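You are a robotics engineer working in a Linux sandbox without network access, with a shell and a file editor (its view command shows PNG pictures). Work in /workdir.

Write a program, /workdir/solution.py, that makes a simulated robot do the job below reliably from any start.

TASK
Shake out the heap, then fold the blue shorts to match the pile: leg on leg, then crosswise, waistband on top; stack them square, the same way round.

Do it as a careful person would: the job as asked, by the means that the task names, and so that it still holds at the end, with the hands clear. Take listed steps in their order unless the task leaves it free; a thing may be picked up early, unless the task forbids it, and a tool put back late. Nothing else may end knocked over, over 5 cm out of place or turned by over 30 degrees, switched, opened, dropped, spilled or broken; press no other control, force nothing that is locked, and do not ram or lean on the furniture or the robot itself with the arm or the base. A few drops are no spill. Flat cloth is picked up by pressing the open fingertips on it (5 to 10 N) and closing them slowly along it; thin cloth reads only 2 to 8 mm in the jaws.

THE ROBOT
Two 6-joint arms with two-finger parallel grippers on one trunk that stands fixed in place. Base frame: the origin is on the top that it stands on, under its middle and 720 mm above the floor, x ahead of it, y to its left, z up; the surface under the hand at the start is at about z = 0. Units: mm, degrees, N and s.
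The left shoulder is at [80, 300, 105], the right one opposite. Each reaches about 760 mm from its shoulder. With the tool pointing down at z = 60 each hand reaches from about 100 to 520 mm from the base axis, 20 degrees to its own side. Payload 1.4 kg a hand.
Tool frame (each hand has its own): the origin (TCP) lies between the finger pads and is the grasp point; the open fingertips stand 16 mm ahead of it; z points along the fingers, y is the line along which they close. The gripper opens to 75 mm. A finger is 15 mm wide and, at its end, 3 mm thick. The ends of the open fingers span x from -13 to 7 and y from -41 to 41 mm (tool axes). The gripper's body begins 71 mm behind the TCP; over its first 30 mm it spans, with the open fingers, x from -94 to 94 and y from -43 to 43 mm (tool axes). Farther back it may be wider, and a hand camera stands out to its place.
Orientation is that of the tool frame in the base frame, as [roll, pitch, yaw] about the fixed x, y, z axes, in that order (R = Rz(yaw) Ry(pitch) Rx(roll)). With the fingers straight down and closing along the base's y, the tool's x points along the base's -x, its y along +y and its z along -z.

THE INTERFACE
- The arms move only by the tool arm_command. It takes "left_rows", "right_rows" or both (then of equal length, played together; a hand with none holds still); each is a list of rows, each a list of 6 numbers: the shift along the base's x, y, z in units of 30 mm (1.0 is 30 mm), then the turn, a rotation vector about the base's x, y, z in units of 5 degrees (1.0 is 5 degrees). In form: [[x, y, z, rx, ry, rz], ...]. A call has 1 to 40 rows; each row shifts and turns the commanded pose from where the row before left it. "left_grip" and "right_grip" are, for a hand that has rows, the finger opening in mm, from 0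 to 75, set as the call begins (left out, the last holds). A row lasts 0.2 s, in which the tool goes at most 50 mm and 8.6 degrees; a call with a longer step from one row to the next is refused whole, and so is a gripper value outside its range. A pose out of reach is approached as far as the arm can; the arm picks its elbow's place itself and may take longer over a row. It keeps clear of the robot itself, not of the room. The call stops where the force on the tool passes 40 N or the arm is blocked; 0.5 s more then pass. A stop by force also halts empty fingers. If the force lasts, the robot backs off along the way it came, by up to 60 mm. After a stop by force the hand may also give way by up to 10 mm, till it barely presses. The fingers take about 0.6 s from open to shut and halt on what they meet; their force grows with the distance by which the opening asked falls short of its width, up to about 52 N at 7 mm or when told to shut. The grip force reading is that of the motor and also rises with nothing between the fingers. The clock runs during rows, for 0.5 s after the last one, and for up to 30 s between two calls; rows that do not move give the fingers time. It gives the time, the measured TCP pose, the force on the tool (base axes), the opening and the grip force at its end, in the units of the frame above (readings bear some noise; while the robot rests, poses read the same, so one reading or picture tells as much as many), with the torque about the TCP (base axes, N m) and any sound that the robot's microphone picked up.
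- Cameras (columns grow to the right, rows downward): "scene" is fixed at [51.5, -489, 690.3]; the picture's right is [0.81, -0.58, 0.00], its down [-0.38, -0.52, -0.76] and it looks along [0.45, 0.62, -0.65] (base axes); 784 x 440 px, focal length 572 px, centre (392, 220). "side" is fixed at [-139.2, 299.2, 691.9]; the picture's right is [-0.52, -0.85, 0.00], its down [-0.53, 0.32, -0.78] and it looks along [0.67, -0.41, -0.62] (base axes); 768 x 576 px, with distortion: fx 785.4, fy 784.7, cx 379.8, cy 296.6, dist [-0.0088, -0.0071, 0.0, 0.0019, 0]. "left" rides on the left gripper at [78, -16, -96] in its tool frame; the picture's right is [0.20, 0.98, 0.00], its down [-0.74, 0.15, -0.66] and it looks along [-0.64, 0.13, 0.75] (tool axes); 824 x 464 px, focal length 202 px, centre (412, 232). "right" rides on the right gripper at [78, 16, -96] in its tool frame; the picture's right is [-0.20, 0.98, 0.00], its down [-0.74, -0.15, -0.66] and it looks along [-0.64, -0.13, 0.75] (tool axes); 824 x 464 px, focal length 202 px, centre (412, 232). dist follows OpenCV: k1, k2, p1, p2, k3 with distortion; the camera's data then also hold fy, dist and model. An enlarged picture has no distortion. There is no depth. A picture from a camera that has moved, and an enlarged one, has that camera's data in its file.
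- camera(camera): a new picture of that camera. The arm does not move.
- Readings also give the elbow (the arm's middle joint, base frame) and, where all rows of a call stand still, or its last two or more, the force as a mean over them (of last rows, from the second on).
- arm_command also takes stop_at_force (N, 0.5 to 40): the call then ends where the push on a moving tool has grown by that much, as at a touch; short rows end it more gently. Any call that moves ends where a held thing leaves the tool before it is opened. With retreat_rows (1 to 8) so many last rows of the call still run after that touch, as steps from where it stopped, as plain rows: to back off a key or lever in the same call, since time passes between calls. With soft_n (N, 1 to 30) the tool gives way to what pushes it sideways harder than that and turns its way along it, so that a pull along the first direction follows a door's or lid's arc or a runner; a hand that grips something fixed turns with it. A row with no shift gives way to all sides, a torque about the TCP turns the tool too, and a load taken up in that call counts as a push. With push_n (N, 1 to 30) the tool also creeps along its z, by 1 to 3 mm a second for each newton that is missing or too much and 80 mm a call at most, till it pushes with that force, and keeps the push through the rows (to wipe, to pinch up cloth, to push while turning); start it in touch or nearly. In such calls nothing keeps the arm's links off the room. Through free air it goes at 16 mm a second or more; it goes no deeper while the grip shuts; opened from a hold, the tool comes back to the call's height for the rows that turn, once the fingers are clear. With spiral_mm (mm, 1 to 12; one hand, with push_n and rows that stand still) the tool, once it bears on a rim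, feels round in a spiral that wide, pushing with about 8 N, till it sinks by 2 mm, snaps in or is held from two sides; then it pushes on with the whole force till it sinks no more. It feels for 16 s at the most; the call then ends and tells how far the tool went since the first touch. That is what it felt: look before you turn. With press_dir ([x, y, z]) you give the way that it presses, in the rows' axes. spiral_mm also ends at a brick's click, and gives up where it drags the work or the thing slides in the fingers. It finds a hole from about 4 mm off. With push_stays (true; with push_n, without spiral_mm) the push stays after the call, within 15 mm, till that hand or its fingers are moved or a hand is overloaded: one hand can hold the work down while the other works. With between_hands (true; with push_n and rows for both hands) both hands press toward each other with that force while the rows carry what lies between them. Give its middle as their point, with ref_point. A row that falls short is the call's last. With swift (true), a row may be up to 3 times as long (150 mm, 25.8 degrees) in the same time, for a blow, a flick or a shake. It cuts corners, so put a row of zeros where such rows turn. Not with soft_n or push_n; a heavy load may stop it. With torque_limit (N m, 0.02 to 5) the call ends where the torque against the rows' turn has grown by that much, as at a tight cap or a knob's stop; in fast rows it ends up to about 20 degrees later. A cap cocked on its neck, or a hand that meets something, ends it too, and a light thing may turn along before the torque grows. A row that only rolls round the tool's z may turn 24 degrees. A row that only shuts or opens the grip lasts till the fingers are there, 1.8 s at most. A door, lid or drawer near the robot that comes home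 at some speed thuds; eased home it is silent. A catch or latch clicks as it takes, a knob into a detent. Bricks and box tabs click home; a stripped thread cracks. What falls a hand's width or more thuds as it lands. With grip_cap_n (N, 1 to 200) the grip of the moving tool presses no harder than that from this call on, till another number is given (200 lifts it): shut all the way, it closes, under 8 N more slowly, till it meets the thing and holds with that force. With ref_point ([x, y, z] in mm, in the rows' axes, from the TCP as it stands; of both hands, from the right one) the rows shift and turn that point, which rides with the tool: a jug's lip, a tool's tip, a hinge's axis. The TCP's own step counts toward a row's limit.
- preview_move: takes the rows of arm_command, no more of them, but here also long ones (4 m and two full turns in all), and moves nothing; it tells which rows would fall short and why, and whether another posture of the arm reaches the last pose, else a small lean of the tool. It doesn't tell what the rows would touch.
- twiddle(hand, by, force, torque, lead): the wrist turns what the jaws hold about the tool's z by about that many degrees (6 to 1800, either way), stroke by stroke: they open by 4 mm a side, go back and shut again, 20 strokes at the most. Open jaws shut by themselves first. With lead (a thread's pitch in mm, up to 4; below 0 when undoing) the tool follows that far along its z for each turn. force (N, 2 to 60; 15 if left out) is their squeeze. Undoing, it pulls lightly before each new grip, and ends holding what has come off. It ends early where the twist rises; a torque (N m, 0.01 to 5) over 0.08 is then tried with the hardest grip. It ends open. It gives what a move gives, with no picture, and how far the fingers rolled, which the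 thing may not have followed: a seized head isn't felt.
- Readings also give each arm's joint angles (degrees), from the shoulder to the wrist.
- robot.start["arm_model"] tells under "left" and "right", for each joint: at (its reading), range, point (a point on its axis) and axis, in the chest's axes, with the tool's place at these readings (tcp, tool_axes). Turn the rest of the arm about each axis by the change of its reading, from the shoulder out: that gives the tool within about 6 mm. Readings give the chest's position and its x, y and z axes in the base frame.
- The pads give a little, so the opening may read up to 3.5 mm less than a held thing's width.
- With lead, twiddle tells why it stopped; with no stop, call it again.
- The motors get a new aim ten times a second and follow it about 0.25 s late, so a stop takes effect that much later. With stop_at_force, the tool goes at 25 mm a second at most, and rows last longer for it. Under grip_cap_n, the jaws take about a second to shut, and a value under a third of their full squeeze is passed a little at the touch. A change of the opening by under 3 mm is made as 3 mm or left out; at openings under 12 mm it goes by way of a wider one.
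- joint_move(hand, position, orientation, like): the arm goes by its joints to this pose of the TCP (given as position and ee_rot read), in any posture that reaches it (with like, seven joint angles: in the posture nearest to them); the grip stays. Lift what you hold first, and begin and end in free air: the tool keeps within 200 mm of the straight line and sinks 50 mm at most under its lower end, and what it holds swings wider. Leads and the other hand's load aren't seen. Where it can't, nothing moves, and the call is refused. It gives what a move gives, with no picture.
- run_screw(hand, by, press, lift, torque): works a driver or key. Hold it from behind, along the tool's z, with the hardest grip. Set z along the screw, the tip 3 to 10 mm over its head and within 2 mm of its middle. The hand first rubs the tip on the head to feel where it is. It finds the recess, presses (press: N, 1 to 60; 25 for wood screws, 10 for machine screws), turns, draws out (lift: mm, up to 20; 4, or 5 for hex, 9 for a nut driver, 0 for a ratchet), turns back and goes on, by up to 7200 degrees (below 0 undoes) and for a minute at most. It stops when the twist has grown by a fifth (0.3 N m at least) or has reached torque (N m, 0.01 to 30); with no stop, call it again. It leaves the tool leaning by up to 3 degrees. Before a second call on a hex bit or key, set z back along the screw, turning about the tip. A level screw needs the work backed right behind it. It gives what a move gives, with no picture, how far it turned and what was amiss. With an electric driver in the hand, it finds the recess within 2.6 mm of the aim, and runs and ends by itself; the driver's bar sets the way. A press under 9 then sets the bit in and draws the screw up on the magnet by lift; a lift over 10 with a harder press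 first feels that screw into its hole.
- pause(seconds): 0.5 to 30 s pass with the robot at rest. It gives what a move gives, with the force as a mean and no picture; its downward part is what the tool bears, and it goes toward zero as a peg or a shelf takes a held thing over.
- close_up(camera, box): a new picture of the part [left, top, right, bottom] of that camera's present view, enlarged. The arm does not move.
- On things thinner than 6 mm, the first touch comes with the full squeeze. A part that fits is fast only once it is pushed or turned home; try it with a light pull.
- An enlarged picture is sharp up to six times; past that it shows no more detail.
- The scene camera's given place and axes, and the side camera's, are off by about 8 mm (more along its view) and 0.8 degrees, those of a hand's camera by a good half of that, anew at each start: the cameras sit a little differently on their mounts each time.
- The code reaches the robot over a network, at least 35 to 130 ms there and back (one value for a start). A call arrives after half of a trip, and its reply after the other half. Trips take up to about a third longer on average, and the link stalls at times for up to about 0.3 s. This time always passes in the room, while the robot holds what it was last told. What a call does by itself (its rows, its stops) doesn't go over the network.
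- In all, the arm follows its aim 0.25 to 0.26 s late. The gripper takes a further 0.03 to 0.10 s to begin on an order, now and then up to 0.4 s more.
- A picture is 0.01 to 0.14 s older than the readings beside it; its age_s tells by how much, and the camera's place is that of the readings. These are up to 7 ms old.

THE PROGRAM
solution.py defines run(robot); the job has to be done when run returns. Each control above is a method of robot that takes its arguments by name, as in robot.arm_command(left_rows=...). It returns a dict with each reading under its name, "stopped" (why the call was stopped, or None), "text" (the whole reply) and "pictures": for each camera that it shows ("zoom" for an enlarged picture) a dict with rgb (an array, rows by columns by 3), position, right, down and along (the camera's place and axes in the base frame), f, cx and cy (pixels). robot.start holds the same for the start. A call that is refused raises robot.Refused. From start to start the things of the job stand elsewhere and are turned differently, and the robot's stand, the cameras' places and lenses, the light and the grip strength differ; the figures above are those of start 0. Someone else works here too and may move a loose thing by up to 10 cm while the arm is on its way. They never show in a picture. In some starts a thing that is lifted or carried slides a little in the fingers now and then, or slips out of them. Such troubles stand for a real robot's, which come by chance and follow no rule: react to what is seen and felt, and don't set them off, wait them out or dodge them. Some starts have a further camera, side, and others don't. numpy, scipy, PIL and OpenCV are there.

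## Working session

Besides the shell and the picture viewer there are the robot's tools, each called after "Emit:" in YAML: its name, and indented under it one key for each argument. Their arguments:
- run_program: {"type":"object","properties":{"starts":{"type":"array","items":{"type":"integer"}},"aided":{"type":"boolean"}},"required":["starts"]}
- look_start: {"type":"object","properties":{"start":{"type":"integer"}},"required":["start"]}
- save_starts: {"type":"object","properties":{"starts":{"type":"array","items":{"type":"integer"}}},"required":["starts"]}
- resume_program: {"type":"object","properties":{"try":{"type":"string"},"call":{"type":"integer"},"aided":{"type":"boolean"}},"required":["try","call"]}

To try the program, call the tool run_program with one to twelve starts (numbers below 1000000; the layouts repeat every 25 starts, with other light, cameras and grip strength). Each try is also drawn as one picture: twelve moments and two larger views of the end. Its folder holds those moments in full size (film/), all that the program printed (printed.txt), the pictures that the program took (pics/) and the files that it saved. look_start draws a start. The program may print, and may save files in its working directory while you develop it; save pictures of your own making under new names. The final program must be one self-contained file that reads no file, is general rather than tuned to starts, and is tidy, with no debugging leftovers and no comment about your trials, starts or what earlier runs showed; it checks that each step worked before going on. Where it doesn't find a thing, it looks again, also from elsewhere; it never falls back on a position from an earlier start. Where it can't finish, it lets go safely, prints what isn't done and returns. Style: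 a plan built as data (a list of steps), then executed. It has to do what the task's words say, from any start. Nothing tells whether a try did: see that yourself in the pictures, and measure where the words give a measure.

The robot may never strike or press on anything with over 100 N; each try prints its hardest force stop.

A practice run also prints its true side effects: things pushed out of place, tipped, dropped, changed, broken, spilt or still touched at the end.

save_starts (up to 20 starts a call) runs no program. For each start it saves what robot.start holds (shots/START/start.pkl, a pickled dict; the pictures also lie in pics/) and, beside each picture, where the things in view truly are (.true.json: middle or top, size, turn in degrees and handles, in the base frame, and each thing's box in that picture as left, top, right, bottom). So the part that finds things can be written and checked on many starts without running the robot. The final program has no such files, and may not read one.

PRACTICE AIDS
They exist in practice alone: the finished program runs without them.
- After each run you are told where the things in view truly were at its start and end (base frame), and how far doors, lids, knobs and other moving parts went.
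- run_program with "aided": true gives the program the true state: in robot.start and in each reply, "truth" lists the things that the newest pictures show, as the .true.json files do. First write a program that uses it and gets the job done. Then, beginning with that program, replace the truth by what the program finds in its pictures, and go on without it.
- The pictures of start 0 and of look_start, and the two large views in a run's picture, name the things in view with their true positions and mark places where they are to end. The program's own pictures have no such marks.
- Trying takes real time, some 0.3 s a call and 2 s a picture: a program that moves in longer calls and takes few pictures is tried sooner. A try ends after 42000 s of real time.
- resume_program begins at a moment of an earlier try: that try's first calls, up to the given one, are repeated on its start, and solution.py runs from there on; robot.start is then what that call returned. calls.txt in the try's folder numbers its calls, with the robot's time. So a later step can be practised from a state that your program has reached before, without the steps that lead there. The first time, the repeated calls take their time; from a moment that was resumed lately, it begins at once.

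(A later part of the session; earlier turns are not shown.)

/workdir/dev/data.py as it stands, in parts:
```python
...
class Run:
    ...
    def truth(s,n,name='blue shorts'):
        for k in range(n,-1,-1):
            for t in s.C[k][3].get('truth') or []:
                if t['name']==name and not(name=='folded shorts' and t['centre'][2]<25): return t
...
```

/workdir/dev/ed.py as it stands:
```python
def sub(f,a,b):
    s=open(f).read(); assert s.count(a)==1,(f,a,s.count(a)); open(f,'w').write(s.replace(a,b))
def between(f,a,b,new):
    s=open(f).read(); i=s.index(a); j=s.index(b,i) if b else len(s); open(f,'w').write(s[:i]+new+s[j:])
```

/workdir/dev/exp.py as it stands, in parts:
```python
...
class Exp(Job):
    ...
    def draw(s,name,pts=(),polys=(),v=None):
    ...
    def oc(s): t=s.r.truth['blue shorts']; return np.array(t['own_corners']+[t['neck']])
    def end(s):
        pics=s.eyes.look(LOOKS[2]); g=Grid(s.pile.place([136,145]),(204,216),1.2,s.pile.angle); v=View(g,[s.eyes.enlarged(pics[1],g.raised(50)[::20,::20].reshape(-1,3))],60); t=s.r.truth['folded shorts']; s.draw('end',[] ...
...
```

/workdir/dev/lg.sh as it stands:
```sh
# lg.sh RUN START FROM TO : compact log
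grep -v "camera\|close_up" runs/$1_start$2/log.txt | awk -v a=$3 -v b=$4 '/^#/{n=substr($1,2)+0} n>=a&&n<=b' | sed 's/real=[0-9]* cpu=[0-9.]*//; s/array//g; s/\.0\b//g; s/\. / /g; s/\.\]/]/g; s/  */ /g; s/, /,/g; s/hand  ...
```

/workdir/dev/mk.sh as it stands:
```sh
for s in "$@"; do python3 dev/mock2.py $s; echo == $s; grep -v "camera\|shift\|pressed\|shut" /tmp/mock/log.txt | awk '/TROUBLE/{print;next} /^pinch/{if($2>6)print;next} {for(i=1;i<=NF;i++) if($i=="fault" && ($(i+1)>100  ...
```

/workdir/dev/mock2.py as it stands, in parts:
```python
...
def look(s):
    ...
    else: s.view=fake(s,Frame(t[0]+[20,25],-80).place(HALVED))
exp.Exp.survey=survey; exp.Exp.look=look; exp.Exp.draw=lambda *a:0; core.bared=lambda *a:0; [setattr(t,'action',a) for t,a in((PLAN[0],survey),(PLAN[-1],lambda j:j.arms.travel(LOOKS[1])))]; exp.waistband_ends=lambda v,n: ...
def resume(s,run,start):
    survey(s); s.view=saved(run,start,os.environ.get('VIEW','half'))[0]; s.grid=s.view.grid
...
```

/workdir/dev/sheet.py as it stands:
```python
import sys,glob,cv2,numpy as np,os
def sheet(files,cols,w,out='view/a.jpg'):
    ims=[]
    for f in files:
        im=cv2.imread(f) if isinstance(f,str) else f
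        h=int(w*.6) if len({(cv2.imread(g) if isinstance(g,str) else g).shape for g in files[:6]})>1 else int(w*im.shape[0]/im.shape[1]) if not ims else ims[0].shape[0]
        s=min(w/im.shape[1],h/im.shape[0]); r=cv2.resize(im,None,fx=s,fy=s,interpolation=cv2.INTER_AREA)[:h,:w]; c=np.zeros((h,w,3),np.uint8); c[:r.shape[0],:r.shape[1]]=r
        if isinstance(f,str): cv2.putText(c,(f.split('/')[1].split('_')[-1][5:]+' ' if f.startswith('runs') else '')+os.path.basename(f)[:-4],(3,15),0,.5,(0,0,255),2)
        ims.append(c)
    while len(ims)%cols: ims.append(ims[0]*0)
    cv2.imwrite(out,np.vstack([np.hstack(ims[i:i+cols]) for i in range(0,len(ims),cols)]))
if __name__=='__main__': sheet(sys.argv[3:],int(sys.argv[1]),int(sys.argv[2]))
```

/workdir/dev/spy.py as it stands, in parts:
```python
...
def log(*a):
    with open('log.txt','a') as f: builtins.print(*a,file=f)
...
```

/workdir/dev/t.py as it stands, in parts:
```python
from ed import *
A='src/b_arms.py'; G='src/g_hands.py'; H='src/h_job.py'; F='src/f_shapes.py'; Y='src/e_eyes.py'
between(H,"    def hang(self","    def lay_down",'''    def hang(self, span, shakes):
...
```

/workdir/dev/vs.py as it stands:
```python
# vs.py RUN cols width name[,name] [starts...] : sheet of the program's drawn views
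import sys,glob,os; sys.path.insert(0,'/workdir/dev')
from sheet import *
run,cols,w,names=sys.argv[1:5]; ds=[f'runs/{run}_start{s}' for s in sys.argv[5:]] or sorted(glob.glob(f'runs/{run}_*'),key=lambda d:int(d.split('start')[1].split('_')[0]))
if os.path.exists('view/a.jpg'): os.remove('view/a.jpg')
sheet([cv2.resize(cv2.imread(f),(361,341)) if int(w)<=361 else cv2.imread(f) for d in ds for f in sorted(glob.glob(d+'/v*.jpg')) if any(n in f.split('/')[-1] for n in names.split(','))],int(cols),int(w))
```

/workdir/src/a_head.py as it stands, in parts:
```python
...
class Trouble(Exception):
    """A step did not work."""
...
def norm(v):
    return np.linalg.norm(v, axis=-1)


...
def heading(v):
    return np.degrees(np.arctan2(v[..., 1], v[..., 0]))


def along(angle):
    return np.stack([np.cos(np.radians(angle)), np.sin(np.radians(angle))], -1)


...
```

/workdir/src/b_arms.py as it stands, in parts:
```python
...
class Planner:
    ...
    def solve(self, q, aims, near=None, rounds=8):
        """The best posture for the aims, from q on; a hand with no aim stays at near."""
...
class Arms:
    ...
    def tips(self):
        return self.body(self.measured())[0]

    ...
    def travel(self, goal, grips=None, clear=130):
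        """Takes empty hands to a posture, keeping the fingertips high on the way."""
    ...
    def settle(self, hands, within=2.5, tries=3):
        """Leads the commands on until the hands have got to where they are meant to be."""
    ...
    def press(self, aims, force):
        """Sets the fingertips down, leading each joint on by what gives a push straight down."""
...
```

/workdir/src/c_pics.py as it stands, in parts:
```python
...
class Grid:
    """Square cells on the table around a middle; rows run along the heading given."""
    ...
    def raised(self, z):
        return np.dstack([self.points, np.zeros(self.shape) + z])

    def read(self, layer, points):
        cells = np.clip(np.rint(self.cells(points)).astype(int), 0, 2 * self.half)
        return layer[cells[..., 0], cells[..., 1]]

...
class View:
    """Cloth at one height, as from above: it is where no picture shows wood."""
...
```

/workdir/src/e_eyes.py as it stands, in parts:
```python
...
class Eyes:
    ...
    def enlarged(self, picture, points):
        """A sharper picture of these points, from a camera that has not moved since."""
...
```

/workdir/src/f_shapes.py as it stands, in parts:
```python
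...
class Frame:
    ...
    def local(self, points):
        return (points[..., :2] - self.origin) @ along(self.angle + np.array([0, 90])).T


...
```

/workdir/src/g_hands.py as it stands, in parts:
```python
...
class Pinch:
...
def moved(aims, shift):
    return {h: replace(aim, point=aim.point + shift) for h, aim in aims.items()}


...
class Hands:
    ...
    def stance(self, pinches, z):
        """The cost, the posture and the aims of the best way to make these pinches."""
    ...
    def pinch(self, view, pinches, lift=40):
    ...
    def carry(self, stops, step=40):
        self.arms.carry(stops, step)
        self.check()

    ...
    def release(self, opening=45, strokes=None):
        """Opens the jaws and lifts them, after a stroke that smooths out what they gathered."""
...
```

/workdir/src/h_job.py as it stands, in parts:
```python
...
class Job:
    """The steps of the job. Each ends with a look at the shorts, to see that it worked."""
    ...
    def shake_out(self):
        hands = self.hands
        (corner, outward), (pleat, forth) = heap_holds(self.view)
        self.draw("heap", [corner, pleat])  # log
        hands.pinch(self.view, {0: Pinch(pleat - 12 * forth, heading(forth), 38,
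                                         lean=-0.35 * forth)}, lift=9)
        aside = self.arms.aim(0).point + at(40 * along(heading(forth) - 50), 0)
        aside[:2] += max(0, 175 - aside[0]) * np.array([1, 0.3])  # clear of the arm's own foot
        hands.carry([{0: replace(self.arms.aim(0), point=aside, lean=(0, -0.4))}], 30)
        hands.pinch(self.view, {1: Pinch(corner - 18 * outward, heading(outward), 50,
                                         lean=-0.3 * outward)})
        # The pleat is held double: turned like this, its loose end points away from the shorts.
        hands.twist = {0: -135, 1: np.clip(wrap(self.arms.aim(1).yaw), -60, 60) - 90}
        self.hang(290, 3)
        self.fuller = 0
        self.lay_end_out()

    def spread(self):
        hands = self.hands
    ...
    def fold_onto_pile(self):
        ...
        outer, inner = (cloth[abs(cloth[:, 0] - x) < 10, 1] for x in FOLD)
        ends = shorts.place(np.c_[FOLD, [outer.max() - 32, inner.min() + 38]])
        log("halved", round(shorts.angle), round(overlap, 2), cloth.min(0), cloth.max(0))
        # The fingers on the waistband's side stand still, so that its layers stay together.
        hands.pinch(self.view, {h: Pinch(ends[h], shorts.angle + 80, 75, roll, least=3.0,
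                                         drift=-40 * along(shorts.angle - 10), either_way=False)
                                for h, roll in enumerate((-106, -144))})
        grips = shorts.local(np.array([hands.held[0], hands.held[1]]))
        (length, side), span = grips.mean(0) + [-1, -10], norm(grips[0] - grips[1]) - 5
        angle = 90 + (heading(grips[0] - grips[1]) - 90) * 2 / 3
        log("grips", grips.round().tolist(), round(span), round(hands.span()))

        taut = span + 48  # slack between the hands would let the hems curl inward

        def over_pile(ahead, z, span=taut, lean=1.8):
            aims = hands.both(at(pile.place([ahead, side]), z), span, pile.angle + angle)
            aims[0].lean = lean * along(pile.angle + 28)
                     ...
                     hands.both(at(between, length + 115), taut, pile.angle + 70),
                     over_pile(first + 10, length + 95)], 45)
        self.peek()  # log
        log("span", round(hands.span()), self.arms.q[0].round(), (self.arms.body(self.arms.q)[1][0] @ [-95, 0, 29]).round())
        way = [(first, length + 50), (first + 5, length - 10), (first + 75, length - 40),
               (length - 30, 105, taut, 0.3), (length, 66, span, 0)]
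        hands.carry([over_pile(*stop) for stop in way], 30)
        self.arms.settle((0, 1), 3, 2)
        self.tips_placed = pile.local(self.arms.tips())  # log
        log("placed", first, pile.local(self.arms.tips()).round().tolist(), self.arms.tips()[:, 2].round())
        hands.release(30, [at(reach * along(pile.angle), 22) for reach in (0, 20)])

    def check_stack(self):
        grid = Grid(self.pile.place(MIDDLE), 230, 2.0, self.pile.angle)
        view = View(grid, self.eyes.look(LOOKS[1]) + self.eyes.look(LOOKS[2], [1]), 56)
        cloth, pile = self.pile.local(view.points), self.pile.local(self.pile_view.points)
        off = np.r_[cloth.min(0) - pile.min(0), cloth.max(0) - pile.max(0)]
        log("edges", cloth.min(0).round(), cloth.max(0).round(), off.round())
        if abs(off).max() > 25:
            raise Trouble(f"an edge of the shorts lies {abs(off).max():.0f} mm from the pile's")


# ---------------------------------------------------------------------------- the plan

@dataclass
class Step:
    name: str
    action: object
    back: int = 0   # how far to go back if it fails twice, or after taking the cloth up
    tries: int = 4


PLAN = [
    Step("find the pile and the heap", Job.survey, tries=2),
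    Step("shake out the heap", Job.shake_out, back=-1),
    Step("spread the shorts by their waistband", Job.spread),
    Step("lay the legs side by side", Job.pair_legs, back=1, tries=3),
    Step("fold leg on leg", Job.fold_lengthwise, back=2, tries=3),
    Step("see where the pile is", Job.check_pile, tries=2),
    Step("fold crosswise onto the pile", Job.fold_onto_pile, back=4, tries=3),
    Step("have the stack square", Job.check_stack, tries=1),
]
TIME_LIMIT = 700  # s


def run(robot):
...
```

View /workdir/view/b.jpg

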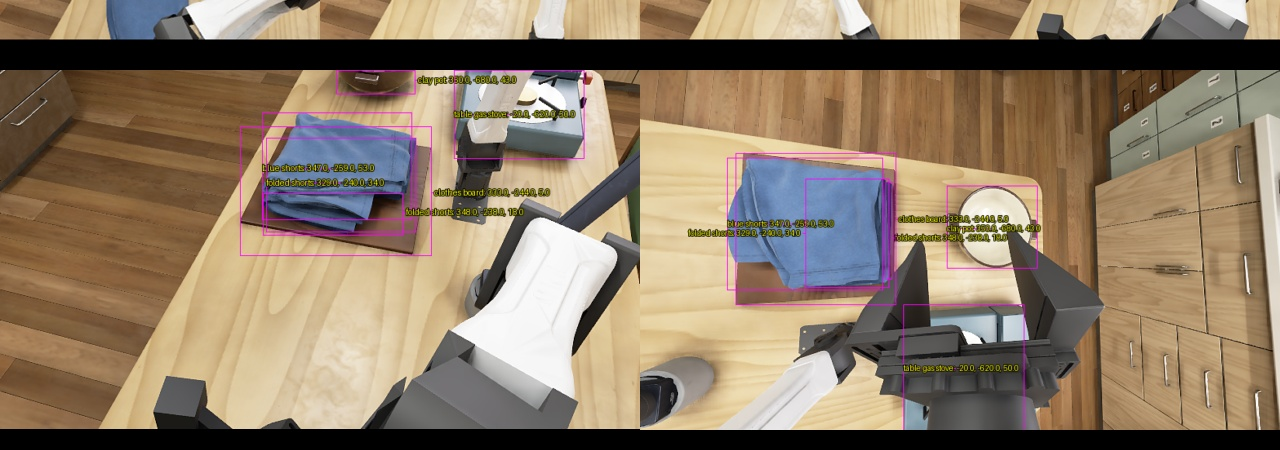

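View /workdir/start0/pics/000_side.png

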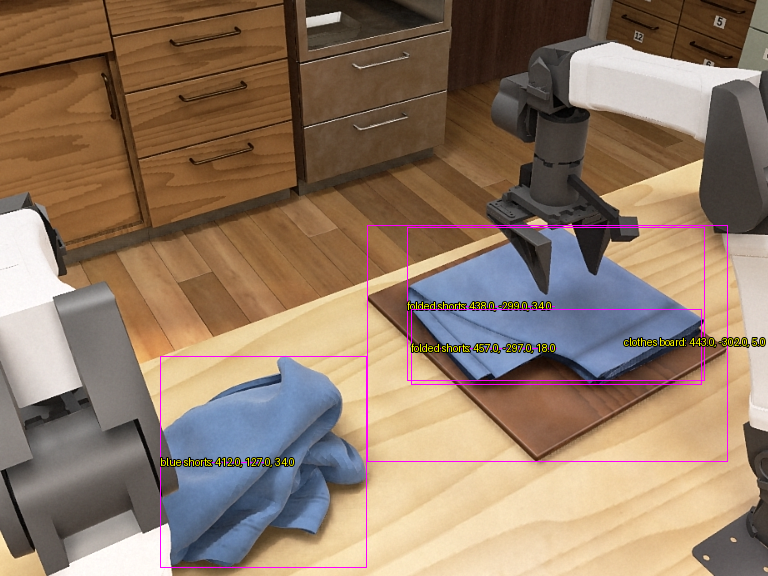

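```bash
cd /workdir && python3 dev/vs.py 035 4 450 heap,first 313 338 301 && sh dev/lg.sh 035 313 14 40 | cut -c1-260
```

```text
#15 t=16 11 {'left_grip': 38} L[143 208 67] F[0 0 0] w37.9/0 R[294 -428 275] F[0 -0 2] w74.9/0 n[192 293 1] 
#17 t=18.2 8 L[150 215 42] F[0 -1 1] w37.9/0 R[294 -428 275] F[2 -0 1] w74.9/0 n[192 293 1] 
#18 t=19 1 L[151 211 41] F[0 -0 1] w37.9/0 R[294 -428 275] F[1 0 1] w74.9/0 n[192 293 1] 
#19 t=20.6 5 L[157 214 20] F[2 -1 16] w37.9/1 R[294 -429 275] F[2 0 2] w74.9/0 n[192 295 1] 
#20 t=23.7 1 {'grip_cap_n': 25,'left_grip': 0} L[154 219 20] F[1 2 17] w6.2/24 R[293 -429 275] F[1 -1 2] w74.9/0 n[186 288 1] 
#21 t=24.9 1 {'grip_cap_n': 200,'left_grip': 0} L[154 219 20] F[2 2 18] w5.3/56 R[293 -429 275] F[2 -2 2] w74.9/0 n[186 288 1] 
TRY 7 {0: (1.5,38,5.3,([-3.7,4.8,4.8]))}
#22 t=25.9 2 L[155 222 24] F[-2 -1 2] w5.3/56 R[293 -429 275] F[2 0 1] w74.9/0 n[186 289 2] 
#23 t=27.5 5 L[172 265 26] F[-1 -1 3] w5/56 R[293 -429 275] F[1 -0 1] w74.9/0 n[198 326 12] 
pinch 1.6 [[12,6,136,64,13,-18],[74,31,95,23,12,17]] {1: (([214.,163.,0]),51,54)}
#24 t=30.6 11 {'right_grip': 50} L[173 268 26] F[-2 -2 4] w5/56 R[192 131 63] F[-1 -0 -1] w49.9/0 n[198 326 10] 
#25 t=31.8 3 L[174 268 28] F[1 0 2] w5/56 R[203 147 38] F[0 1 0] w49.9/0 n[199 327 11] 
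#26 t=32.6 1 L[174 268 28] F[1 0 2] w5/56 R[206 146 33] F[1 1 0] w49.9/0 n[199 327 11] 
#27 t=34.4 6 L[178 278 28] F[-2 -2 1] w5/56 R[208 143 18] F[-2 -7 14] w49.7/0 n[203 334 10] 
#28 t=37.7 1 {'grip_cap_n': 25,'right_grip': 0} L[179 279 28] F[-0 -2 2] w5.8/26 R[200 150 17] F[-4 -5 13] w0/12 n[204 335 10] 
#29 t=39 1 {'grip_cap_n': 200,'right_grip': 0} L[179 279 28] F[-2 -2 1] w5/56 R[200 150 17] F[-4 -5 12] w0/12 n[204 335 10] 
TRY 7 {1: (1.5,50,0,([-12.9,-3.1,5.3]))}
#30 t=40.1 1 {'right_grip': 50} L[179 279 28] F[-2 -2 2] w5/55 R[214 138 19] F[-2 -5 14] w50.2/0 n[204 335 10] 
#31 t=41.3 3 L[179 280 28] F[-2 -1 1] w5/56 R[214 137 18] F[-1 -7 18] w49.9/0 n[204 336 10] 
#32 t=44.2 1 {'grip_cap_n': 25,'right_grip': 0} L[180 280 28] F[-1 -2 2] w5.8/26 R[203 148 16] F[-4 -5 17] w0/39 n[205 336 10] 
#33 t=45 1 {'grip_cap_n': 200,'right_grip': 0} L[180 280 28] F[-2 -2 1] w5/57 R[203 148 16] F[-3 -5 16] w0/39 n[205 337 10] 
TRY 4 {1: (1.5,50,0,([-8.9,-6 ,5 ]))}
#34 t=46.1 1 {'right_grip': 50} L[180 280 28] F[-1 -3 1] w5/56 R[216 136 18] F[-1 -6 17] w49.7/0 n[205 337 10] 
#35 t=47.3 3 L[180 281 28] F[-0 -2 1] w5/55 R[216 135 17] F[-1 -6 23] w49.4/0 n[206 337 10] 
#36 t=50.1 1 {'grip_cap_n': 25,'right_grip': 0} L[180 282 28] F[-2 -2 2] w5.8/25 R[204 146 16] F[-3 -5 21] w0/43 n[206 338 10] 
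#37 t=51.3 1 {'grip_cap_n': 200,'right_grip': 0} L[181 282 28] F[-1 -1 1] w5/56 R[204 146 16] F[-4 -4 20] w0/44 n[206 338 10] 
TRY 4 {1: (1.5,50,0,([-8.6,-7.5,4 ]))}
#38 t=52.7 1 {'right_grip': 50} L[181 282 28] F[-1 -2 1] w5/56 R[218 134 17] F[-1 -7 22] w49.9/0 n[206 338 10] 
#39 t=53.6 1 {'left_grip': 45,'right_grip': 45} L[182 284 27] F[-2 -1 0] w44.9/0 R[216 135 17] F[-1 -6 23] w44.4/0 n[210 337 8] 
#40 t=55.6 7 L[195 286 87] F[-1 0 -2] w45.1/0 R[202 108 21] F[-0 -3 -0] w44.9/0 n[209 336 9] 
TROUBLE shake out the heap the jaws did not catch all of the cloth
```

View /workdir/view/a.jpg

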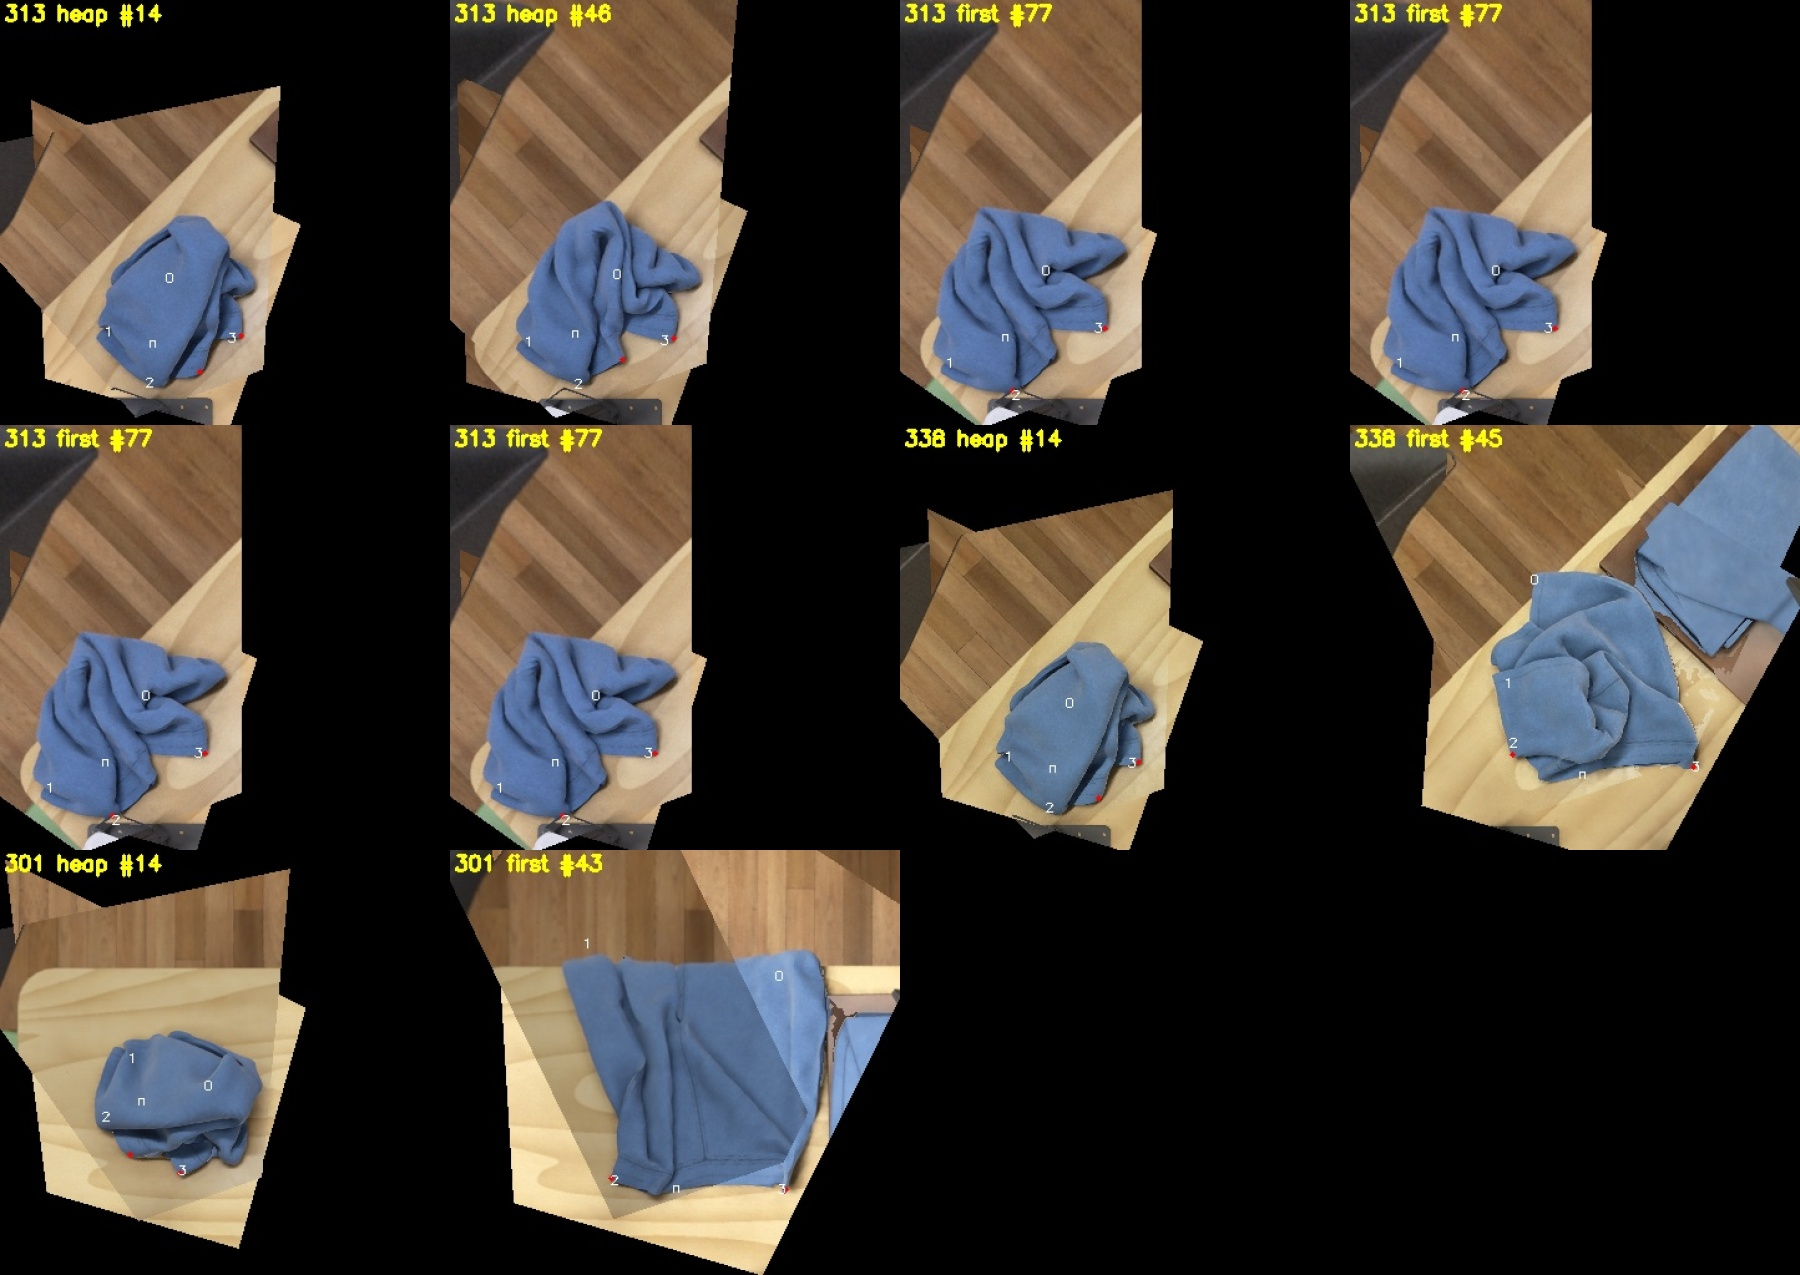

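```bash
cd /workdir && for d in runs/035_*; do printf "${d##*start} "; grep -E "^(TRY|span)" $d/log.txt | head -3 | sed 's/array//g; s/  */ /g' | tr '\n' '|'; echo; done; sh dev/lg.sh 035 338 19 43 | cut -c1-200
```

```text
300 TRY 7 {0: (1.5, 38, 7.2, ([ 0.8, 10.1, 2.4]))}|TRY 7 {1: (1.5, 50, 5.2, ([-2.1, 3.9, 5.2]))}|span 290 249|
301 TRY 7 {0: (1.5, 38, 4.8, ([5.2, 6.5, 2.8]))}|TRY 7 {1: (1.5, 50, 8.0, ([-4.7, 5.1, 6.9]))}|span 290 236|
302 TRY 7 {0: (1.5, 38, 8.7, ([1.8, 4.1, 4.6]))}|TRY 7 {1: (1.5, 50, 2.8, ([ -9.9, -10.9, 9.2]))}|span 290 255|
303 TRY 7 {0: (1.5, 38, 7.8, ([-6.7, 9.3, 0.7]))}|TRY 7 {1: (1.5, 50, 3.5, ([-5.1, -2.6, 1.6]))}|span 290 246|
304 TRY 7 {0: (1.5, 38, 6.2, ([-0.8, 9.2, 2.7]))}|TRY 7 {1: (1.5, 50, 2.8, ([-4.9, 0.3, 1.9]))}|span 290 243|
306 TRY 7 {0: (1.5, 38, 4.8, ([1.1, 7.4, 2.1]))}|TRY 7 {1: (1.5, 50, 3.2, ([-1.9, 2.8, 4.5]))}|span 290 245|
313 TRY 7 {0: (1.5, 38, 5.3, ([-3.7, 4.8, 4.8]))}|TRY 7 {1: (1.5, 50, 0.0, ([-12.9, -3.1, 5.3]))}|TRY 4 {1: (1.5, 50, 0.0, ([-8.9, -6. , 5. ]))}|
316 TRY 7 {0: (1.5, 38, 4.8, ([1.2, 9. , 2.7]))}|TRY 7 {1: (1.5, 50, 2.8, ([-3.7, 2.3, 7.5]))}|span 290 247|
318 TRY 7 {0: (1.5, 38, 4.8, ([-1.5, 8.1, 2.7]))}|TRY 7 {1: (1.5, 50, 3.2, ([-6. , 0. , 5.4]))}|span 290 245|
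321 TRY 7 {0: (1.5, 38, 5.2, ([-2. , 6.6, 1.7]))}|TRY 7 {1: (1.5, 50, 3.5, ([-6. , -0.1, 5.1]))}|span 290 242|
338 TRY 7 {0: (1.5, 38, 8.1, ([-2. , 3.9, 5.2]))}|TRY 7 {1: (1.5, 50, 2.0, ([-15.7, 0.4, 6.4]))}|span 290 257|
346 TRY 7 {0: (1.5, 38, 6.2, ([-1.7, 6.9, 1.6]))}|TRY 7 {1: (1.5, 50, 3.5, ([-6.2, 2.1, 5.2]))}|span 290 241|
#19 t=21.6 5 L[156 216 20] F[1 -1 15] w38.1/0 R[292 -430 274] F[0 0 2] w75/0 n[191 295 1] 
#20 t=24.2 1 {'grip_cap_n': 25,'left_grip': 0} L[154 220 19] F[1 2 17] w8.1/21 R[292 -430 274] F[1 -0 2] w75/0 n[186 290 1] 
#21 t=25.1 1 {'grip_cap_n': 200,'left_grip': 0} L[154 220 19] F[2 3 16] w8.1/22 R[292 -430 274] F[1 -0 2] w75/0 n[186 290 1] 
TRY 7 {0: (1.5,38,8.1,([-2 ,3.9,5.2]))}
#22 t=26.5 4 L[154 222 26] F[-1 2 5] w7.3/18 R[292 -430 274] F[1 0 1] w75/0 n[189 290 3] 
#23 t=28.6 6 L[174 269 27] F[-0 -1 0] w7/16 R[292 -430 274] F[1 0 1] w75/0 n[207 328 10] 
pinch 8.6 [[13,5,136,64,13,-18],[74,30,96,21,11,14]] {1: (([212.,166.,0]),49,56)}
#24 t=31.7 11 {'right_grip': 50} L[174 270 25] F[-1 -1 3] w7/16 R[184 125 58] F[-1 -1 -1] w50.1/0 n[208 327 6] 
#25 t=32.5 1 L[174 270 25] F[-0 -2 3] w7/16 R[192 140 65] F[1 0 -0] w50.1/0 n[208 327 6] 
#26 t=33.4 1 L[174 270 25] F[-0 -1 4] w7/16 R[192 140 65] F[0 0 1] w50.1/0 n[208 327 6] 
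#27 t=34.8 4 L[174 269 25] F[-1 -0 2] w7/16 R[196 149 43] F[-1 1 1] w50.1/0 n[208 327 6] 
#28 t=35.6 1 L[174 269 25] F[1 -1 2] w7/16 R[201 148 32] F[-1 -0 0] w50.1/0 n[208 327 6] 
#29 t=36.4 1 L[174 269 25] F[0 -1 2] w7/16 R[204 148 32] F[0 1 1] w50.1/0 n[208 327 6] 
#30 t=38.3 6 L[176 272 27] F[-1 -2 1] w7/16 R[207 144 18] F[-4 -9 18] w49.8/0 n[209 328 7] 
#31 t=41.3 1 {'grip_cap_n': 25,'right_grip': 0} L[177 272 27] F[-1 -2 1] w6.2/25 R[193 153 16] F[-6 -6 16] w2/22 n[209 328 7] 
#32 t=42.6 1 {'grip_cap_n': 200,'right_grip': 0} L[177 272 27] F[-1 -2 -0] w5.6/56 R[193 153 16] F[-6 -6 16] w2/22 n[209 328 7] 
TRY 7 {1: (1.5,50,2,([-15.7,0.4,6.4]))}
#33 t=44.3 5 L[176 271 27] F[-0 -0 2] w5.3/56 R[193 148 36] F[2 1 -1] w2/22 n[209 327 5] 
#34 t=48.8 17 {} L[380 310 552] F[-0 -2 -2] w5/56 R[393 42 527] F[1 4 1] w2/21 n[363 261 510] 
#35 t=51.9 12 {} L[378 308 560] F[1 -2 -0] w5/56 R[391 40 531] F[0 3 -2] w2/22 n[356 257 520] 
span 290 257
#36 t=58.5 28 {} L[203 261 32] F[0 -0 2] w4.8/56 R[198 -1 30] F[1 3 1] w2/21 n[196 206 2] 
#37 t=60.4 5 L[197 214 29] F[2 0 -0] w4.8/56 R[190 -21 37] F[0 1 0] w2/21 n[182 165 2] 
#38 t=61.4 1 {'left_grip': 45,'right_grip': 45} L[196 211 30] F[1 0 0] w44.8/0 R[190 -22 37] F[0 1 -1] w45.1/0 n[182 163 2] 
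#39 t=62.9 4 L[192 200 92] F[0 1 -1] w44.8/0 R[190 -34 90] F[1 -0 -1] w45.1/0 n[182 163 2] 
#40 t=66.5 14 {'left_grip': 75,'right_grip': 75} L[250 176 489] F[-0 -1 -2] w74.8/0 R[421 -298 396] F[-0 0 -2] w75/0 n[182 163 2] 
#41 t=67.3 1 L[249 176 490] F[-0 -1 -1] w74.8/0 R[421 -298 396] F[-0 1 -2] w75/0 n[182 163 2] 
pinch 0.1 [[-23,-20,145,51,3,68],[66,22,103,53,-1,-24]] {0: (([221.,268.,0]),-90,-89),1: (([203.,-7.,0]),90,90)}
```

```bash
cd /workdir && cat dev/ed.py && python3 - <<'E'
import glob,re,numpy as np
out={}
for d in sorted(glob.glob('runs/03[0-5]_*')+glob.glob('runs/02[5-9]_*')):
    try: l=[x for x in open(d+'/log.txt') if x.startswith('pinch')][0]
    except Exception: continue
    m=re.search(r'\{0: \(array\(\[\s*([-\d.]+),\s*([-\d.]+)',l)
    if m: out[int(d.split('start')[1].split('_')[0])%25]=(int(np.hypot(float(m[1])-60,float(m[2])-300)),float(m[1]),float(m[2]),l.split()[1])
print(sorted(out.items()))
E
```

```text
def sub(f,a,b):
    s=open(f).read(); assert s.count(a)==1,(f,a,s.count(a)); open(f,'w').write(s.replace(a,b))
def between(f,a,b,new):
    s=open(f).read(); i=s.index(a); j=s.index(b,i) if b else len(s); open(f,'w').write(s[:i]+new+s[j:])
[(0, (286, 325.0, 192.0, '0.0')), (1, (199, 259.0, 311.0, '0.1')), (2, (180, 239.0, 281.0, '2.2')), (3, (281, 328.0, 214.0, '0.0')), (4, (300, 320.0, 150.0, '0.0')), (5, (299, 354.0, 242.0, '0.1')), (6, (284, 319.0, 182.0, '0.0')), (7, (253, 236.0, 118.0, '0.1')), (8, (311, 318.0, 126.0, '0.0')), (9, (281, 330.0, 221.0, '0.1')), (10, (310, 361.0, 225.0, '0.0')), (11, (317, 357.0, 188.0, '0.0')), (12, (310, 319.0, 128.0, '0.0')), (13, (123, 153.0, 218.0, '4.0')), (14, (284, 292.0, 136.0, '0.1')), (15, (242, 287.0, 215.0, '0.0')), (16, (235, 293.0, 269.0, '0.0')), (17, (246, 306.0, 288.0, '0.1')), (18, (274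, 329.0, 247.0, '0.0')), (19, (223, 264.0, 209.0, '0.1')), (20, (323, 379.0, 244.0, '0.0')), (21, (217, 272.0, 252.0, '0.4')), (23, (273, 320.0, 216.0, '0.0')), (24, (301, 347.0, 208.0, '0.0'))]
```

```bash
cd /workdir && cp -r src old/src_035 && python3 - <<'E'
import sys; sys.path.insert(0,'dev')
from ed import *
f='src/h_job.py'
between(f,"        self.draw(\"heap\", [corner, pleat])","        # The pleat is held double",'''        self.draw("heap", [corner, pleat])  # log
        by_corner = {1: Pinch(corner - 18 * outward, heading(outward), 50, lean=-0.3 * outward)}
        if norm(pleat - BASES[0, :2]) < 150:
            # With no room for the left hand, the waistband is drawn out first and shaken later.
            hands.pinch(self.view, by_corner, lift=15)
            hands.carry([moved({1: self.arms.aim(1)}, [0, -240, 0])], 30)
            hands.release()
            self.look()
            return
        hands.pinch(self.view, {0: Pinch(pleat - 12 * forth, heading(forth), 38,
                                         lean=-0.35 * forth)}, lift=9)
        aside = self.arms.aim(0).point + at(40 * along(heading(forth) - 50), 0)
        hands.carry([{0: replace(self.arms.aim(0), point=aside, lean=(0, -0.4))}], 30)
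        hands.pinch(self.view, by_corner)
''')
sub(f,"grips.mean(0) + [-1, -10]","grips.mean(0) + [-4, -10]")
sub(f,"        self.tips_placed = pile.local(self.arms.tips())  # log\n","")
between(f,"        hands.release(30, [at(reach","# ---------------------------------------------------------------------------- the plan",'''        hands.release(30, [at(reach * along(pile.angle), 22) for reach in (0, 20)])
        self.view = None

    def stack_edges(self):
        """The stack's near, right, far and left edge, in the pile's frame."""
        grid = Grid(self.pile.place(MIDDLE), 230, 2.0, self.pile.angle)
        pictures = self.eyes.look(LOOKS[1]) + self.eyes.look(LOOKS[2], [1])
        low, high = (self.pile.local(View(grid, pictures, z).points) for z in (46, 56))
        self.note(pictures)  # log
        return np.r_[high.min(0), high[:, 0].max(), low[:, 1].max()]

    def draw_legs_out(self):
        """Strokes the legs' side, which curls in as it hangs, out till it covers the pile's."""
        for _ in range(3):
            lack = FOLDED[:, 1].max() + 12 - self.stack_edges()[3]
            log("lack", round(lack))
            if lack < 6:
                return
            self.hands.stroke(self.pile.place([122, 243]), 42, 14,
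                              min(lack + 4, 22) * along(self.pile.angle + 90))

    def smooth(self):
        """Pats down what is left standing up: both ends of the fold, and the waistband's end."""
        for place in ([22, 160], [250, 222], [238, 35]):
            self.hands.stroke(self.pile.place(place), 50, 40)

    def check_stack(self):
        edges = self.stack_edges()
        off = edges - np.r_[FOLDED.min(0), FOLDED.max(0)]
        log("edges", edges.round(), off.round())
        if abs(off).max() > 25:
            raise Trouble(f"an edge of the shorts lies {abs(off).max():.0f} mm from the pile's")


''')
sub(f,'''    Step("have the stack square"''','''    Step("draw the legs out to the pile's edge", Job.draw_legs_out, tries=2),
    Step("smooth the shorts", Job.smooth, tries=2),
    Step("have the stack square"''')
f='src/g_hands.py'
s=open(f).read().rstrip('\n')+'''

    def stroke(self, point, z, opening, shift=(0, 0)):
        """Presses lightly on cloth and draws it along, with the hand that gets there best."""
        arms = self.arms
        ways = [self.stance({h: Pinch(point, heading(point - BASES[h, :2]), opening)}, z)
                for h in (0, 1)]
        cost, q, aims, _ = min(ways, key=lambda way: way[0])
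        log("stroke", list(aims), round(cost, 1), q.round().tolist())
        if cost > 150:
            raise Trouble("the cloth is out of reach")
        arms.travel(self.planner.solve(q, moved(aims, 70 * UP)), dict.fromkeys(aims, opening), 170)
        if np.any(shift):
            arms.carry([moved(aims, 30 * UP)], 25, keep_bias=True)
            arms.settle(aims, 2, 2)
        arms.press(aims, 4)
        log("pressed at", [(arms.tips()[h] - aims[h].point).round() for h in aims])
        if np.any(shift):
            aims = moved(aims, at(shift, 0))
            arms.carry([aims], 8, keep_bias=True)
            log("drawn to", [(arms.tips()[h] - aims[h].point).round() for h in aims])
        arms.carry([moved(aims, 80 * UP)], keep_bias=True)
'''
open(f,'w').write(s)
between('dev/exp.py',"    def end(s):","    def resume(",'''    def note(s,pics):
        g=Grid(s.pile.place([136,145]),(204,216),1.2,s.pile.angle); v=View(g,[s.eyes.enlarged(pics[-1],g.raised(50)[::20,::20].reshape(-1,3))],48)
        if 'folded shorts' not in s.r.truth: return s.draw('end',v=v)
        t=s.r.truth['folded shorts']; F=Frame(np.array(t['centre'][:2]),t['yaw']-90); F=Frame(F.place(-MIDDLE),F.angle); s.draw('end',[],[F.place(MIDDLE+np.array([[1,1],[1,-1],[-1,-1],[-1,1]])*[139,158.5])],v)
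        log('end',np.c_[F.local(s.oc()),s.oc()[:,2]].round().astype(int).tolist(),'quad',F.local(np.array(s.r.truth['blue shorts']['corners'])).round().astype(int).tolist(),s.r.truth['blue shorts']['top_z'],'pile',F.local(s.pile.place(MIDDLE)).round()-MIDDLE,round(s.pile.angle-F.angle),t['centre'][:2])
''')
sub('dev/mock2.py',"(PLAN[-1],lambda j:j.arms.travel(LOOKS[1])))]","(PLAN[-1],lambda j:j.arms.travel(LOOKS[1])))]; _e=iter([280,298]); exp.Exp.stack_edges=lambda j:(j.arms.travel(LOOKS[1]),j.arms.travel(np.array([LOOKS[1][0],LOOKS[2][1]])),np.r_[0,0,0,next(_e)])[2]")
E
cp dev/wrapper.py solution.py; cat solution.py; cat dev/core.py; for s in 0 1 2 4 6 13 16 21; do sh dev/mk.sh $s 2>&1 | tail -5; grep -E "^(placed|stroke|pressed at|drawn)" /tmp/mock/log.txt | cut -c1-120; done
```

```text
import sys; sys.path.insert(0,'/workdir/dev')
from exp import *
def run(robot):
    j=Exp(robot)
    carry_out(j,PLAN,(Trouble,robot.Refused))
    if 'placed' in open('log.txt').read(): j.end()
import glob as _g
from spy import log
for _f in sorted(_g.glob('/workdir/src/*.py')): exec(compile(open(_f).read(),_f,'exec'))
The shorts lie folded on the pile.
== 0
pinch 12.0 [[-31.0, 35.0, 84.0, 39.0, -11.0, -26.0], [65.0, 22.0, 106.0, 35.0, 29.0, 57.0]] {0: (array([475.,  68.,   0.]), 0, -3), 1: (array([277.,  42.,   0.]), 0, 4)}
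placed 10 [[218.0, 222.0], [226.0, 18.0]] [66. 66.]
stroke [1] 0.0 [[30.0, -10.0, 80.0, 80.0, 0.0, 0.0], [15.0, 33.0, 78.0, 69.0, -0.0, 0.0]]
pressed at [array([ 1.,  0., -9.])]
drawn to [array([ 1.,  0., -9.])]
stroke [1] 0.0 [[30.0, -10.0, 80.0, 80.0, 0.0, 0.0], [2.0, 10.0, 108.0, 63.0, -0.0, 0.0]]
pressed at [array([ 1.,  0., -6.])]
stroke [1] 0.3 [[30.0, -10.0, 80.0, 80.0, 0.0, 0.0], [10.0, 53.0, 40.0, 74.0, -0.0, 0.0]]
pressed at [array([ -5.,  -1., -14.])]
stroke [1] 0.3 [[30.0, -10.0, 80.0, 80.0, 0.0, 0.0], [-12.0, 54.0, 39.0, 74.0, -0.0, 0.0]]
pressed at [array([ -5.,   1., -14.])]
The shorts lie folded on the pile.
== 1
pinch 7.6 [[-47.0, -24.0, 149.0, 34.0, -18.0, -40.0], [55.0, 68.0, 30.0, 52.0, 26.0, 37.0]] {0: (array([220., 169.,   0.]), 0, -4), 1: (array([453., 170.,   0.]), 0, 11)}
#67 t=129.8 real=6 cpu=0.10 17  L[144. 331. 100.]  w25/50 R[219. -47. 103.]  w25/50 n[177 169   0]  fault 111.9 jump 8 q [[40, -22, 131, 86, 22, 52], [50, 1, 109, 68, 0, 104]]
pinch 9.6 [[-24.0, 34.0, 84.0, 51.0, -5.0, -23.0], [73.0, 33.0, 89.0, 47.0, 31.0, 68.0]] {0: (array([443., 128.,   0.]), 0, 0), 1: (array([246., 102.,   0.]), 0, 1)}
placed 10 [[218.0, 219.0], [225.0, 22.0]] [66. 66.]
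stroke [1] 0.0 [[30.0, -10.0, 80.0, 80.0, 0.0, 0.0], [32.0, 17.0, 101.0, 63.0, -0.0, 0.0]]
pressed at [array([ 0.,  0., -7.])]
drawn to [array([ 0.,  0., -7.])]
stroke [1] 0.0 [[30.0, -10.0, 80.0, 80.0, 0.0, 0.0], [25.0, -6.0, 125.0, 66.0, -0.0, 0.0]]
pressed at [array([ 3.,  1., -4.])]
stroke [1] 0.0 [[30.0, -10.0, 80.0, 80.0, 0.0, 0.0], [20.0, 39.0, 65.0, 73.0, -0.0, 0.0]]
pressed at [array([  1.,   0., -11.])]
stroke [1] 0.0 [[30.0, -10.0, 80.0, 80.0, 0.0, 0.0], [-7.0, 33.0, 75.0, 71.0, -0.0, 0.0]]
pressed at [array([ 1., -0., -9.])]
The shorts lie folded on the pile.
== 2
pinch 6.2 [[-57.0, -14.0, 143.0, 33.0, -23.0, -52.0], [51.0, 66.0, 30.0, 61.0, 21.0, 41.0]] {0: (array([220., 125.,   0.]), 0, -2), 1: (array([453., 126.,   0.]), 0, 6)}
pinch 11.5 [[-30.0, 33.0, 88.0, 36.0, -11.0, -24.0], [67.0, 25.0, 102.0, 36.0, 30.0, 59.0]] {0: (array([475.,  83.,   0.]), 0, -3), 1: (array([277.,  57.,   0.]), 0, 3)}
placed 10 [[218.0, 221.0], [226.0, 18.0]] [66. 66.]
stroke [1] 0.0 [[30.0, -10.0, 80.0, 80.0, 0.0, 0.0], [22.0, 18.0, 99.0, 63.0, -0.0, 0.0]]
pressed at [array([ 0.,  0., -7.])]
drawn to [array([ 0.,  0., -7.])]
stroke [1] 0.0 [[30.0, -10.0, 80.0, 80.0, 0.0, 0.0], [10.0, -8.0, 126.0, 62.0, -0.0, 0.0]]
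pressed at [array([ 1.,  0., -4.])]
stroke [1] 0.0 [[30.0, -10.0, 80.0, 80.0, 0.0, 0.0], [13.0, 42.0, 60.0, 74.0, -0.0, 0.0]]
pressed at [array([  1.,   0., -11.])]
stroke [1] 0.0 [[30.0, -10.0, 80.0, 80.0, 0.0, 0.0], [-13.0, 40.0, 64.0, 73.0, -0.0, 0.0]]
pressed at [array([  1.,  -0., -11.])]
The shorts lie folded on the pile.
== 4
pinch 13.8 [[-37.0, 45.0, 67.0, 49.0, -12.0, -31.0], [60.0, 11.0, 120.0, 30.0, 25.0, 51.0]] {0: (array([475.,   8.,   0.]), 0, -4), 1: (array([277., -18.,   0.]), 0, 5)}
placed 10 [[212.0, 214.0], [224.0, 19.0]] [66. 66.]
stroke [1] 0.0 [[30.0, -10.0, 80.0, 80.0, 0.0, 0.0], [6.0, 31.0, 80.0, 68.0, -0.0, 0.0]]
pressed at [array([ 1.,  0., -9.])]
drawn to [array([ 1.,  0., -9.])]
stroke [1] 0.0 [[30.0, -10.0, 80.0, 80.0, 0.0, 0.0], [-9.0, 10.0, 108.0, 63.0, -0.0, 0.0]]
pressed at [array([ 1.,  0., -6.])]
stroke [1] 0.3 [[30.0, -10.0, 80.0, 80.0, 0.0, 0.0], [2.0, 53.0, 41.0, 75.0, -0.0, 0.0]]
pressed at [array([ -4.,   0., -14.])]
stroke [1] 0.4 [[30.0, -10.0, 80.0, 80.0, 0.0, 0.0], [-20.0, 54.0, 38.0, 73.0, -0.0, -0.0]]
pressed at [array([ -5.,   2., -15.])]
The shorts lie folded on the pile.
== 6
pinch 13.7 [[-37.0, 44.0, 69.0, 47.0, -12.0, -31.0], [60.0, 12.0, 119.0, 30.0, 26.0, 52.0]] {0: (array([475.,  13.,   0.]), 0, -3), 1: (array([277., -13.,   0.]), 0, 4)}
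placed 10 [[212.0, 214.0], [225.0, 19.0]] [66. 66.]
stroke [1] 0.0 [[30.0, -10.0, 80.0, 80.0, 0.0, 0.0], [7.0, 30.0, 82.0, 68.0, -0.0, 0.0]]
pressed at [array([ 1., -0., -9.])]
drawn to [array([ 1., -0., -9.])]
stroke [1] 0.0 [[30.0, -10.0, 80.0, 80.0, 0.0, 0.0], [-11.0, 11.0, 106.0, 63.0, -0.0, 0.0]]
pressed at [array([ 1., -0., -6.])]
stroke [1] 0.3 [[30.0, -10.0, 80.0, 80.0, 0.0, 0.0], [4.0, 53.0, 41.0, 75.0, -0.0, 0.0]]
pressed at [array([ -4.,  -1., -14.])]
stroke [1] 0.5 [[30.0, -10.0, 80.0, 80.0, 0.0, 0.0], [-17.0, 56.0, 35.0, 72.0, -0.0, -0.0]]
pressed at [array([ -7.,   2., -16.])]
  File "/workdir/src/f_shapes.py", line 85, in waistband
    rgb, seen = picture.sample(points)
                ^^^^^^^^^^^^^^
AttributeError: 'Fake' object has no attribute 'sample'
== 13
The shorts lie folded on the pile.
== 16
pinch 6.8 [[-51.0, -20.0, 148.0, 34.0, -19.0, -44.0], [54.0, 67.0, 30.0, 56.0, 23.0, 38.0]] {0: (array([220., 155.,   0.]), 0, -3), 1: (array([453., 154.,   0.]), 0, 10)}
pinch 10.8 [[-24.0, 43.0, 69.0, 57.0, -4.0, -24.0], [70.0, 29.0, 97.0, 36.0, 35.0, 62.0]] {0: (array([475., 111.,   0.]), 0, 0), 1: (array([277.,  85.,   0.]), 0, 3)}
placed 10 [[217.0, 220.0], [225.0, 18.0]] [66. 66.]
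stroke [1] 0.0 [[30.0, -10.0, 80.0, 80.0, 0.0, 0.0], [24.0, 27.0, 87.0, 67.0, -0.0, 0.0]]
pressed at [array([ 0.,  0., -8.])]
drawn to [array([ 0.,  0., -8.])]
stroke [1] 0.0 [[30.0, -10.0, 80.0, 80.0, 0.0, 0.0], [13.0, 2.0, 116.0, 63.0, -0.0, 0.0]]
pressed at [array([ 1.,  0., -5.])]
stroke [1] 0.1 [[30.0, -10.0, 80.0, 80.0, 0.0, 0.0], [17.0, 49.0, 48.0, 75.0, -0.0, 0.0]]
pressed at [array([ -1.,  -0., -12.])]
stroke [1] 0.1 [[30.0, -10.0, 80.0, 80.0, 0.0, 0.0], [-7.0, 47.0, 51.0, 75.0, -0.0, 0.0]]
pressed at [array([ -1.,   0., -12.])]
The shorts lie folded on the pile.
== 21
pinch 6.3 [[-55.0, -16.0, 145.0, 33.0, -22.0, -49.0], [52.0, 66.0, 30.0, 59.0, 22.0, 40.0]] {0: (array([220., 137.,   0.]), 0, -2), 1: (array([453., 136.,   0.]), 0, 8)}
#67 t=129.6 real=6 cpu=0.08 16  L[147. 294. 100.]  w25/50 R[219. -81. 103.]  w25/50 n[177 136   0]  fault 128.0 jump 8 q [[15, -22, 131, 86, 21, 51], [45, -3, 112, 69, 0, 94]]
pinch 11.0 [[-30.0, 30.0, 92.0, 39.0, -9.0, -26.0], [69.0, 26.0, 98.0, 44.0, 25.0, 64.0]] {0: (array([443.,  92.,   0.]), 0, -2), 1: (array([247.,  66.,   0.]), 0, 3)}
placed 10 [[218.0, 223.0], [225.0, 22.0]] [66. 66.]
stroke [1] 0.0 [[30.0, -10.0, 80.0, 80.0, 0.0, 0.0], [29.0, 9.0, 111.0, 61.0, -0.0, 0.0]]
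pressed at [array([ 1.,  0., -5.])]
drawn to [array([ 1.,  0., -5.])]
stroke [1] 3.6 [[30.0, -10.0, 80.0, 80.0, 0.0, 0.0], [15.0, 20.0, 115.0, 84.0, -1.0, 2.0]]
pressed at [array([ 13.,   3., -15.])]
stroke [1] 0.0 [[30.0, -10.0, 80.0, 80.0, 0.0, 0.0], [17.0, 31.0, 78.0, 70.0, -0.0, 0.0]]
pressed at [array([ 1.,  0., -9.])]
stroke [1] 0.0 [[30.0, -10.0, 80.0, 80.0, 0.0, 0.0], [-13.0, 29.0, 82.0, 69.0, -0.0, 0.0]]
pressed at [array([ 1., -0., -8.])]
```

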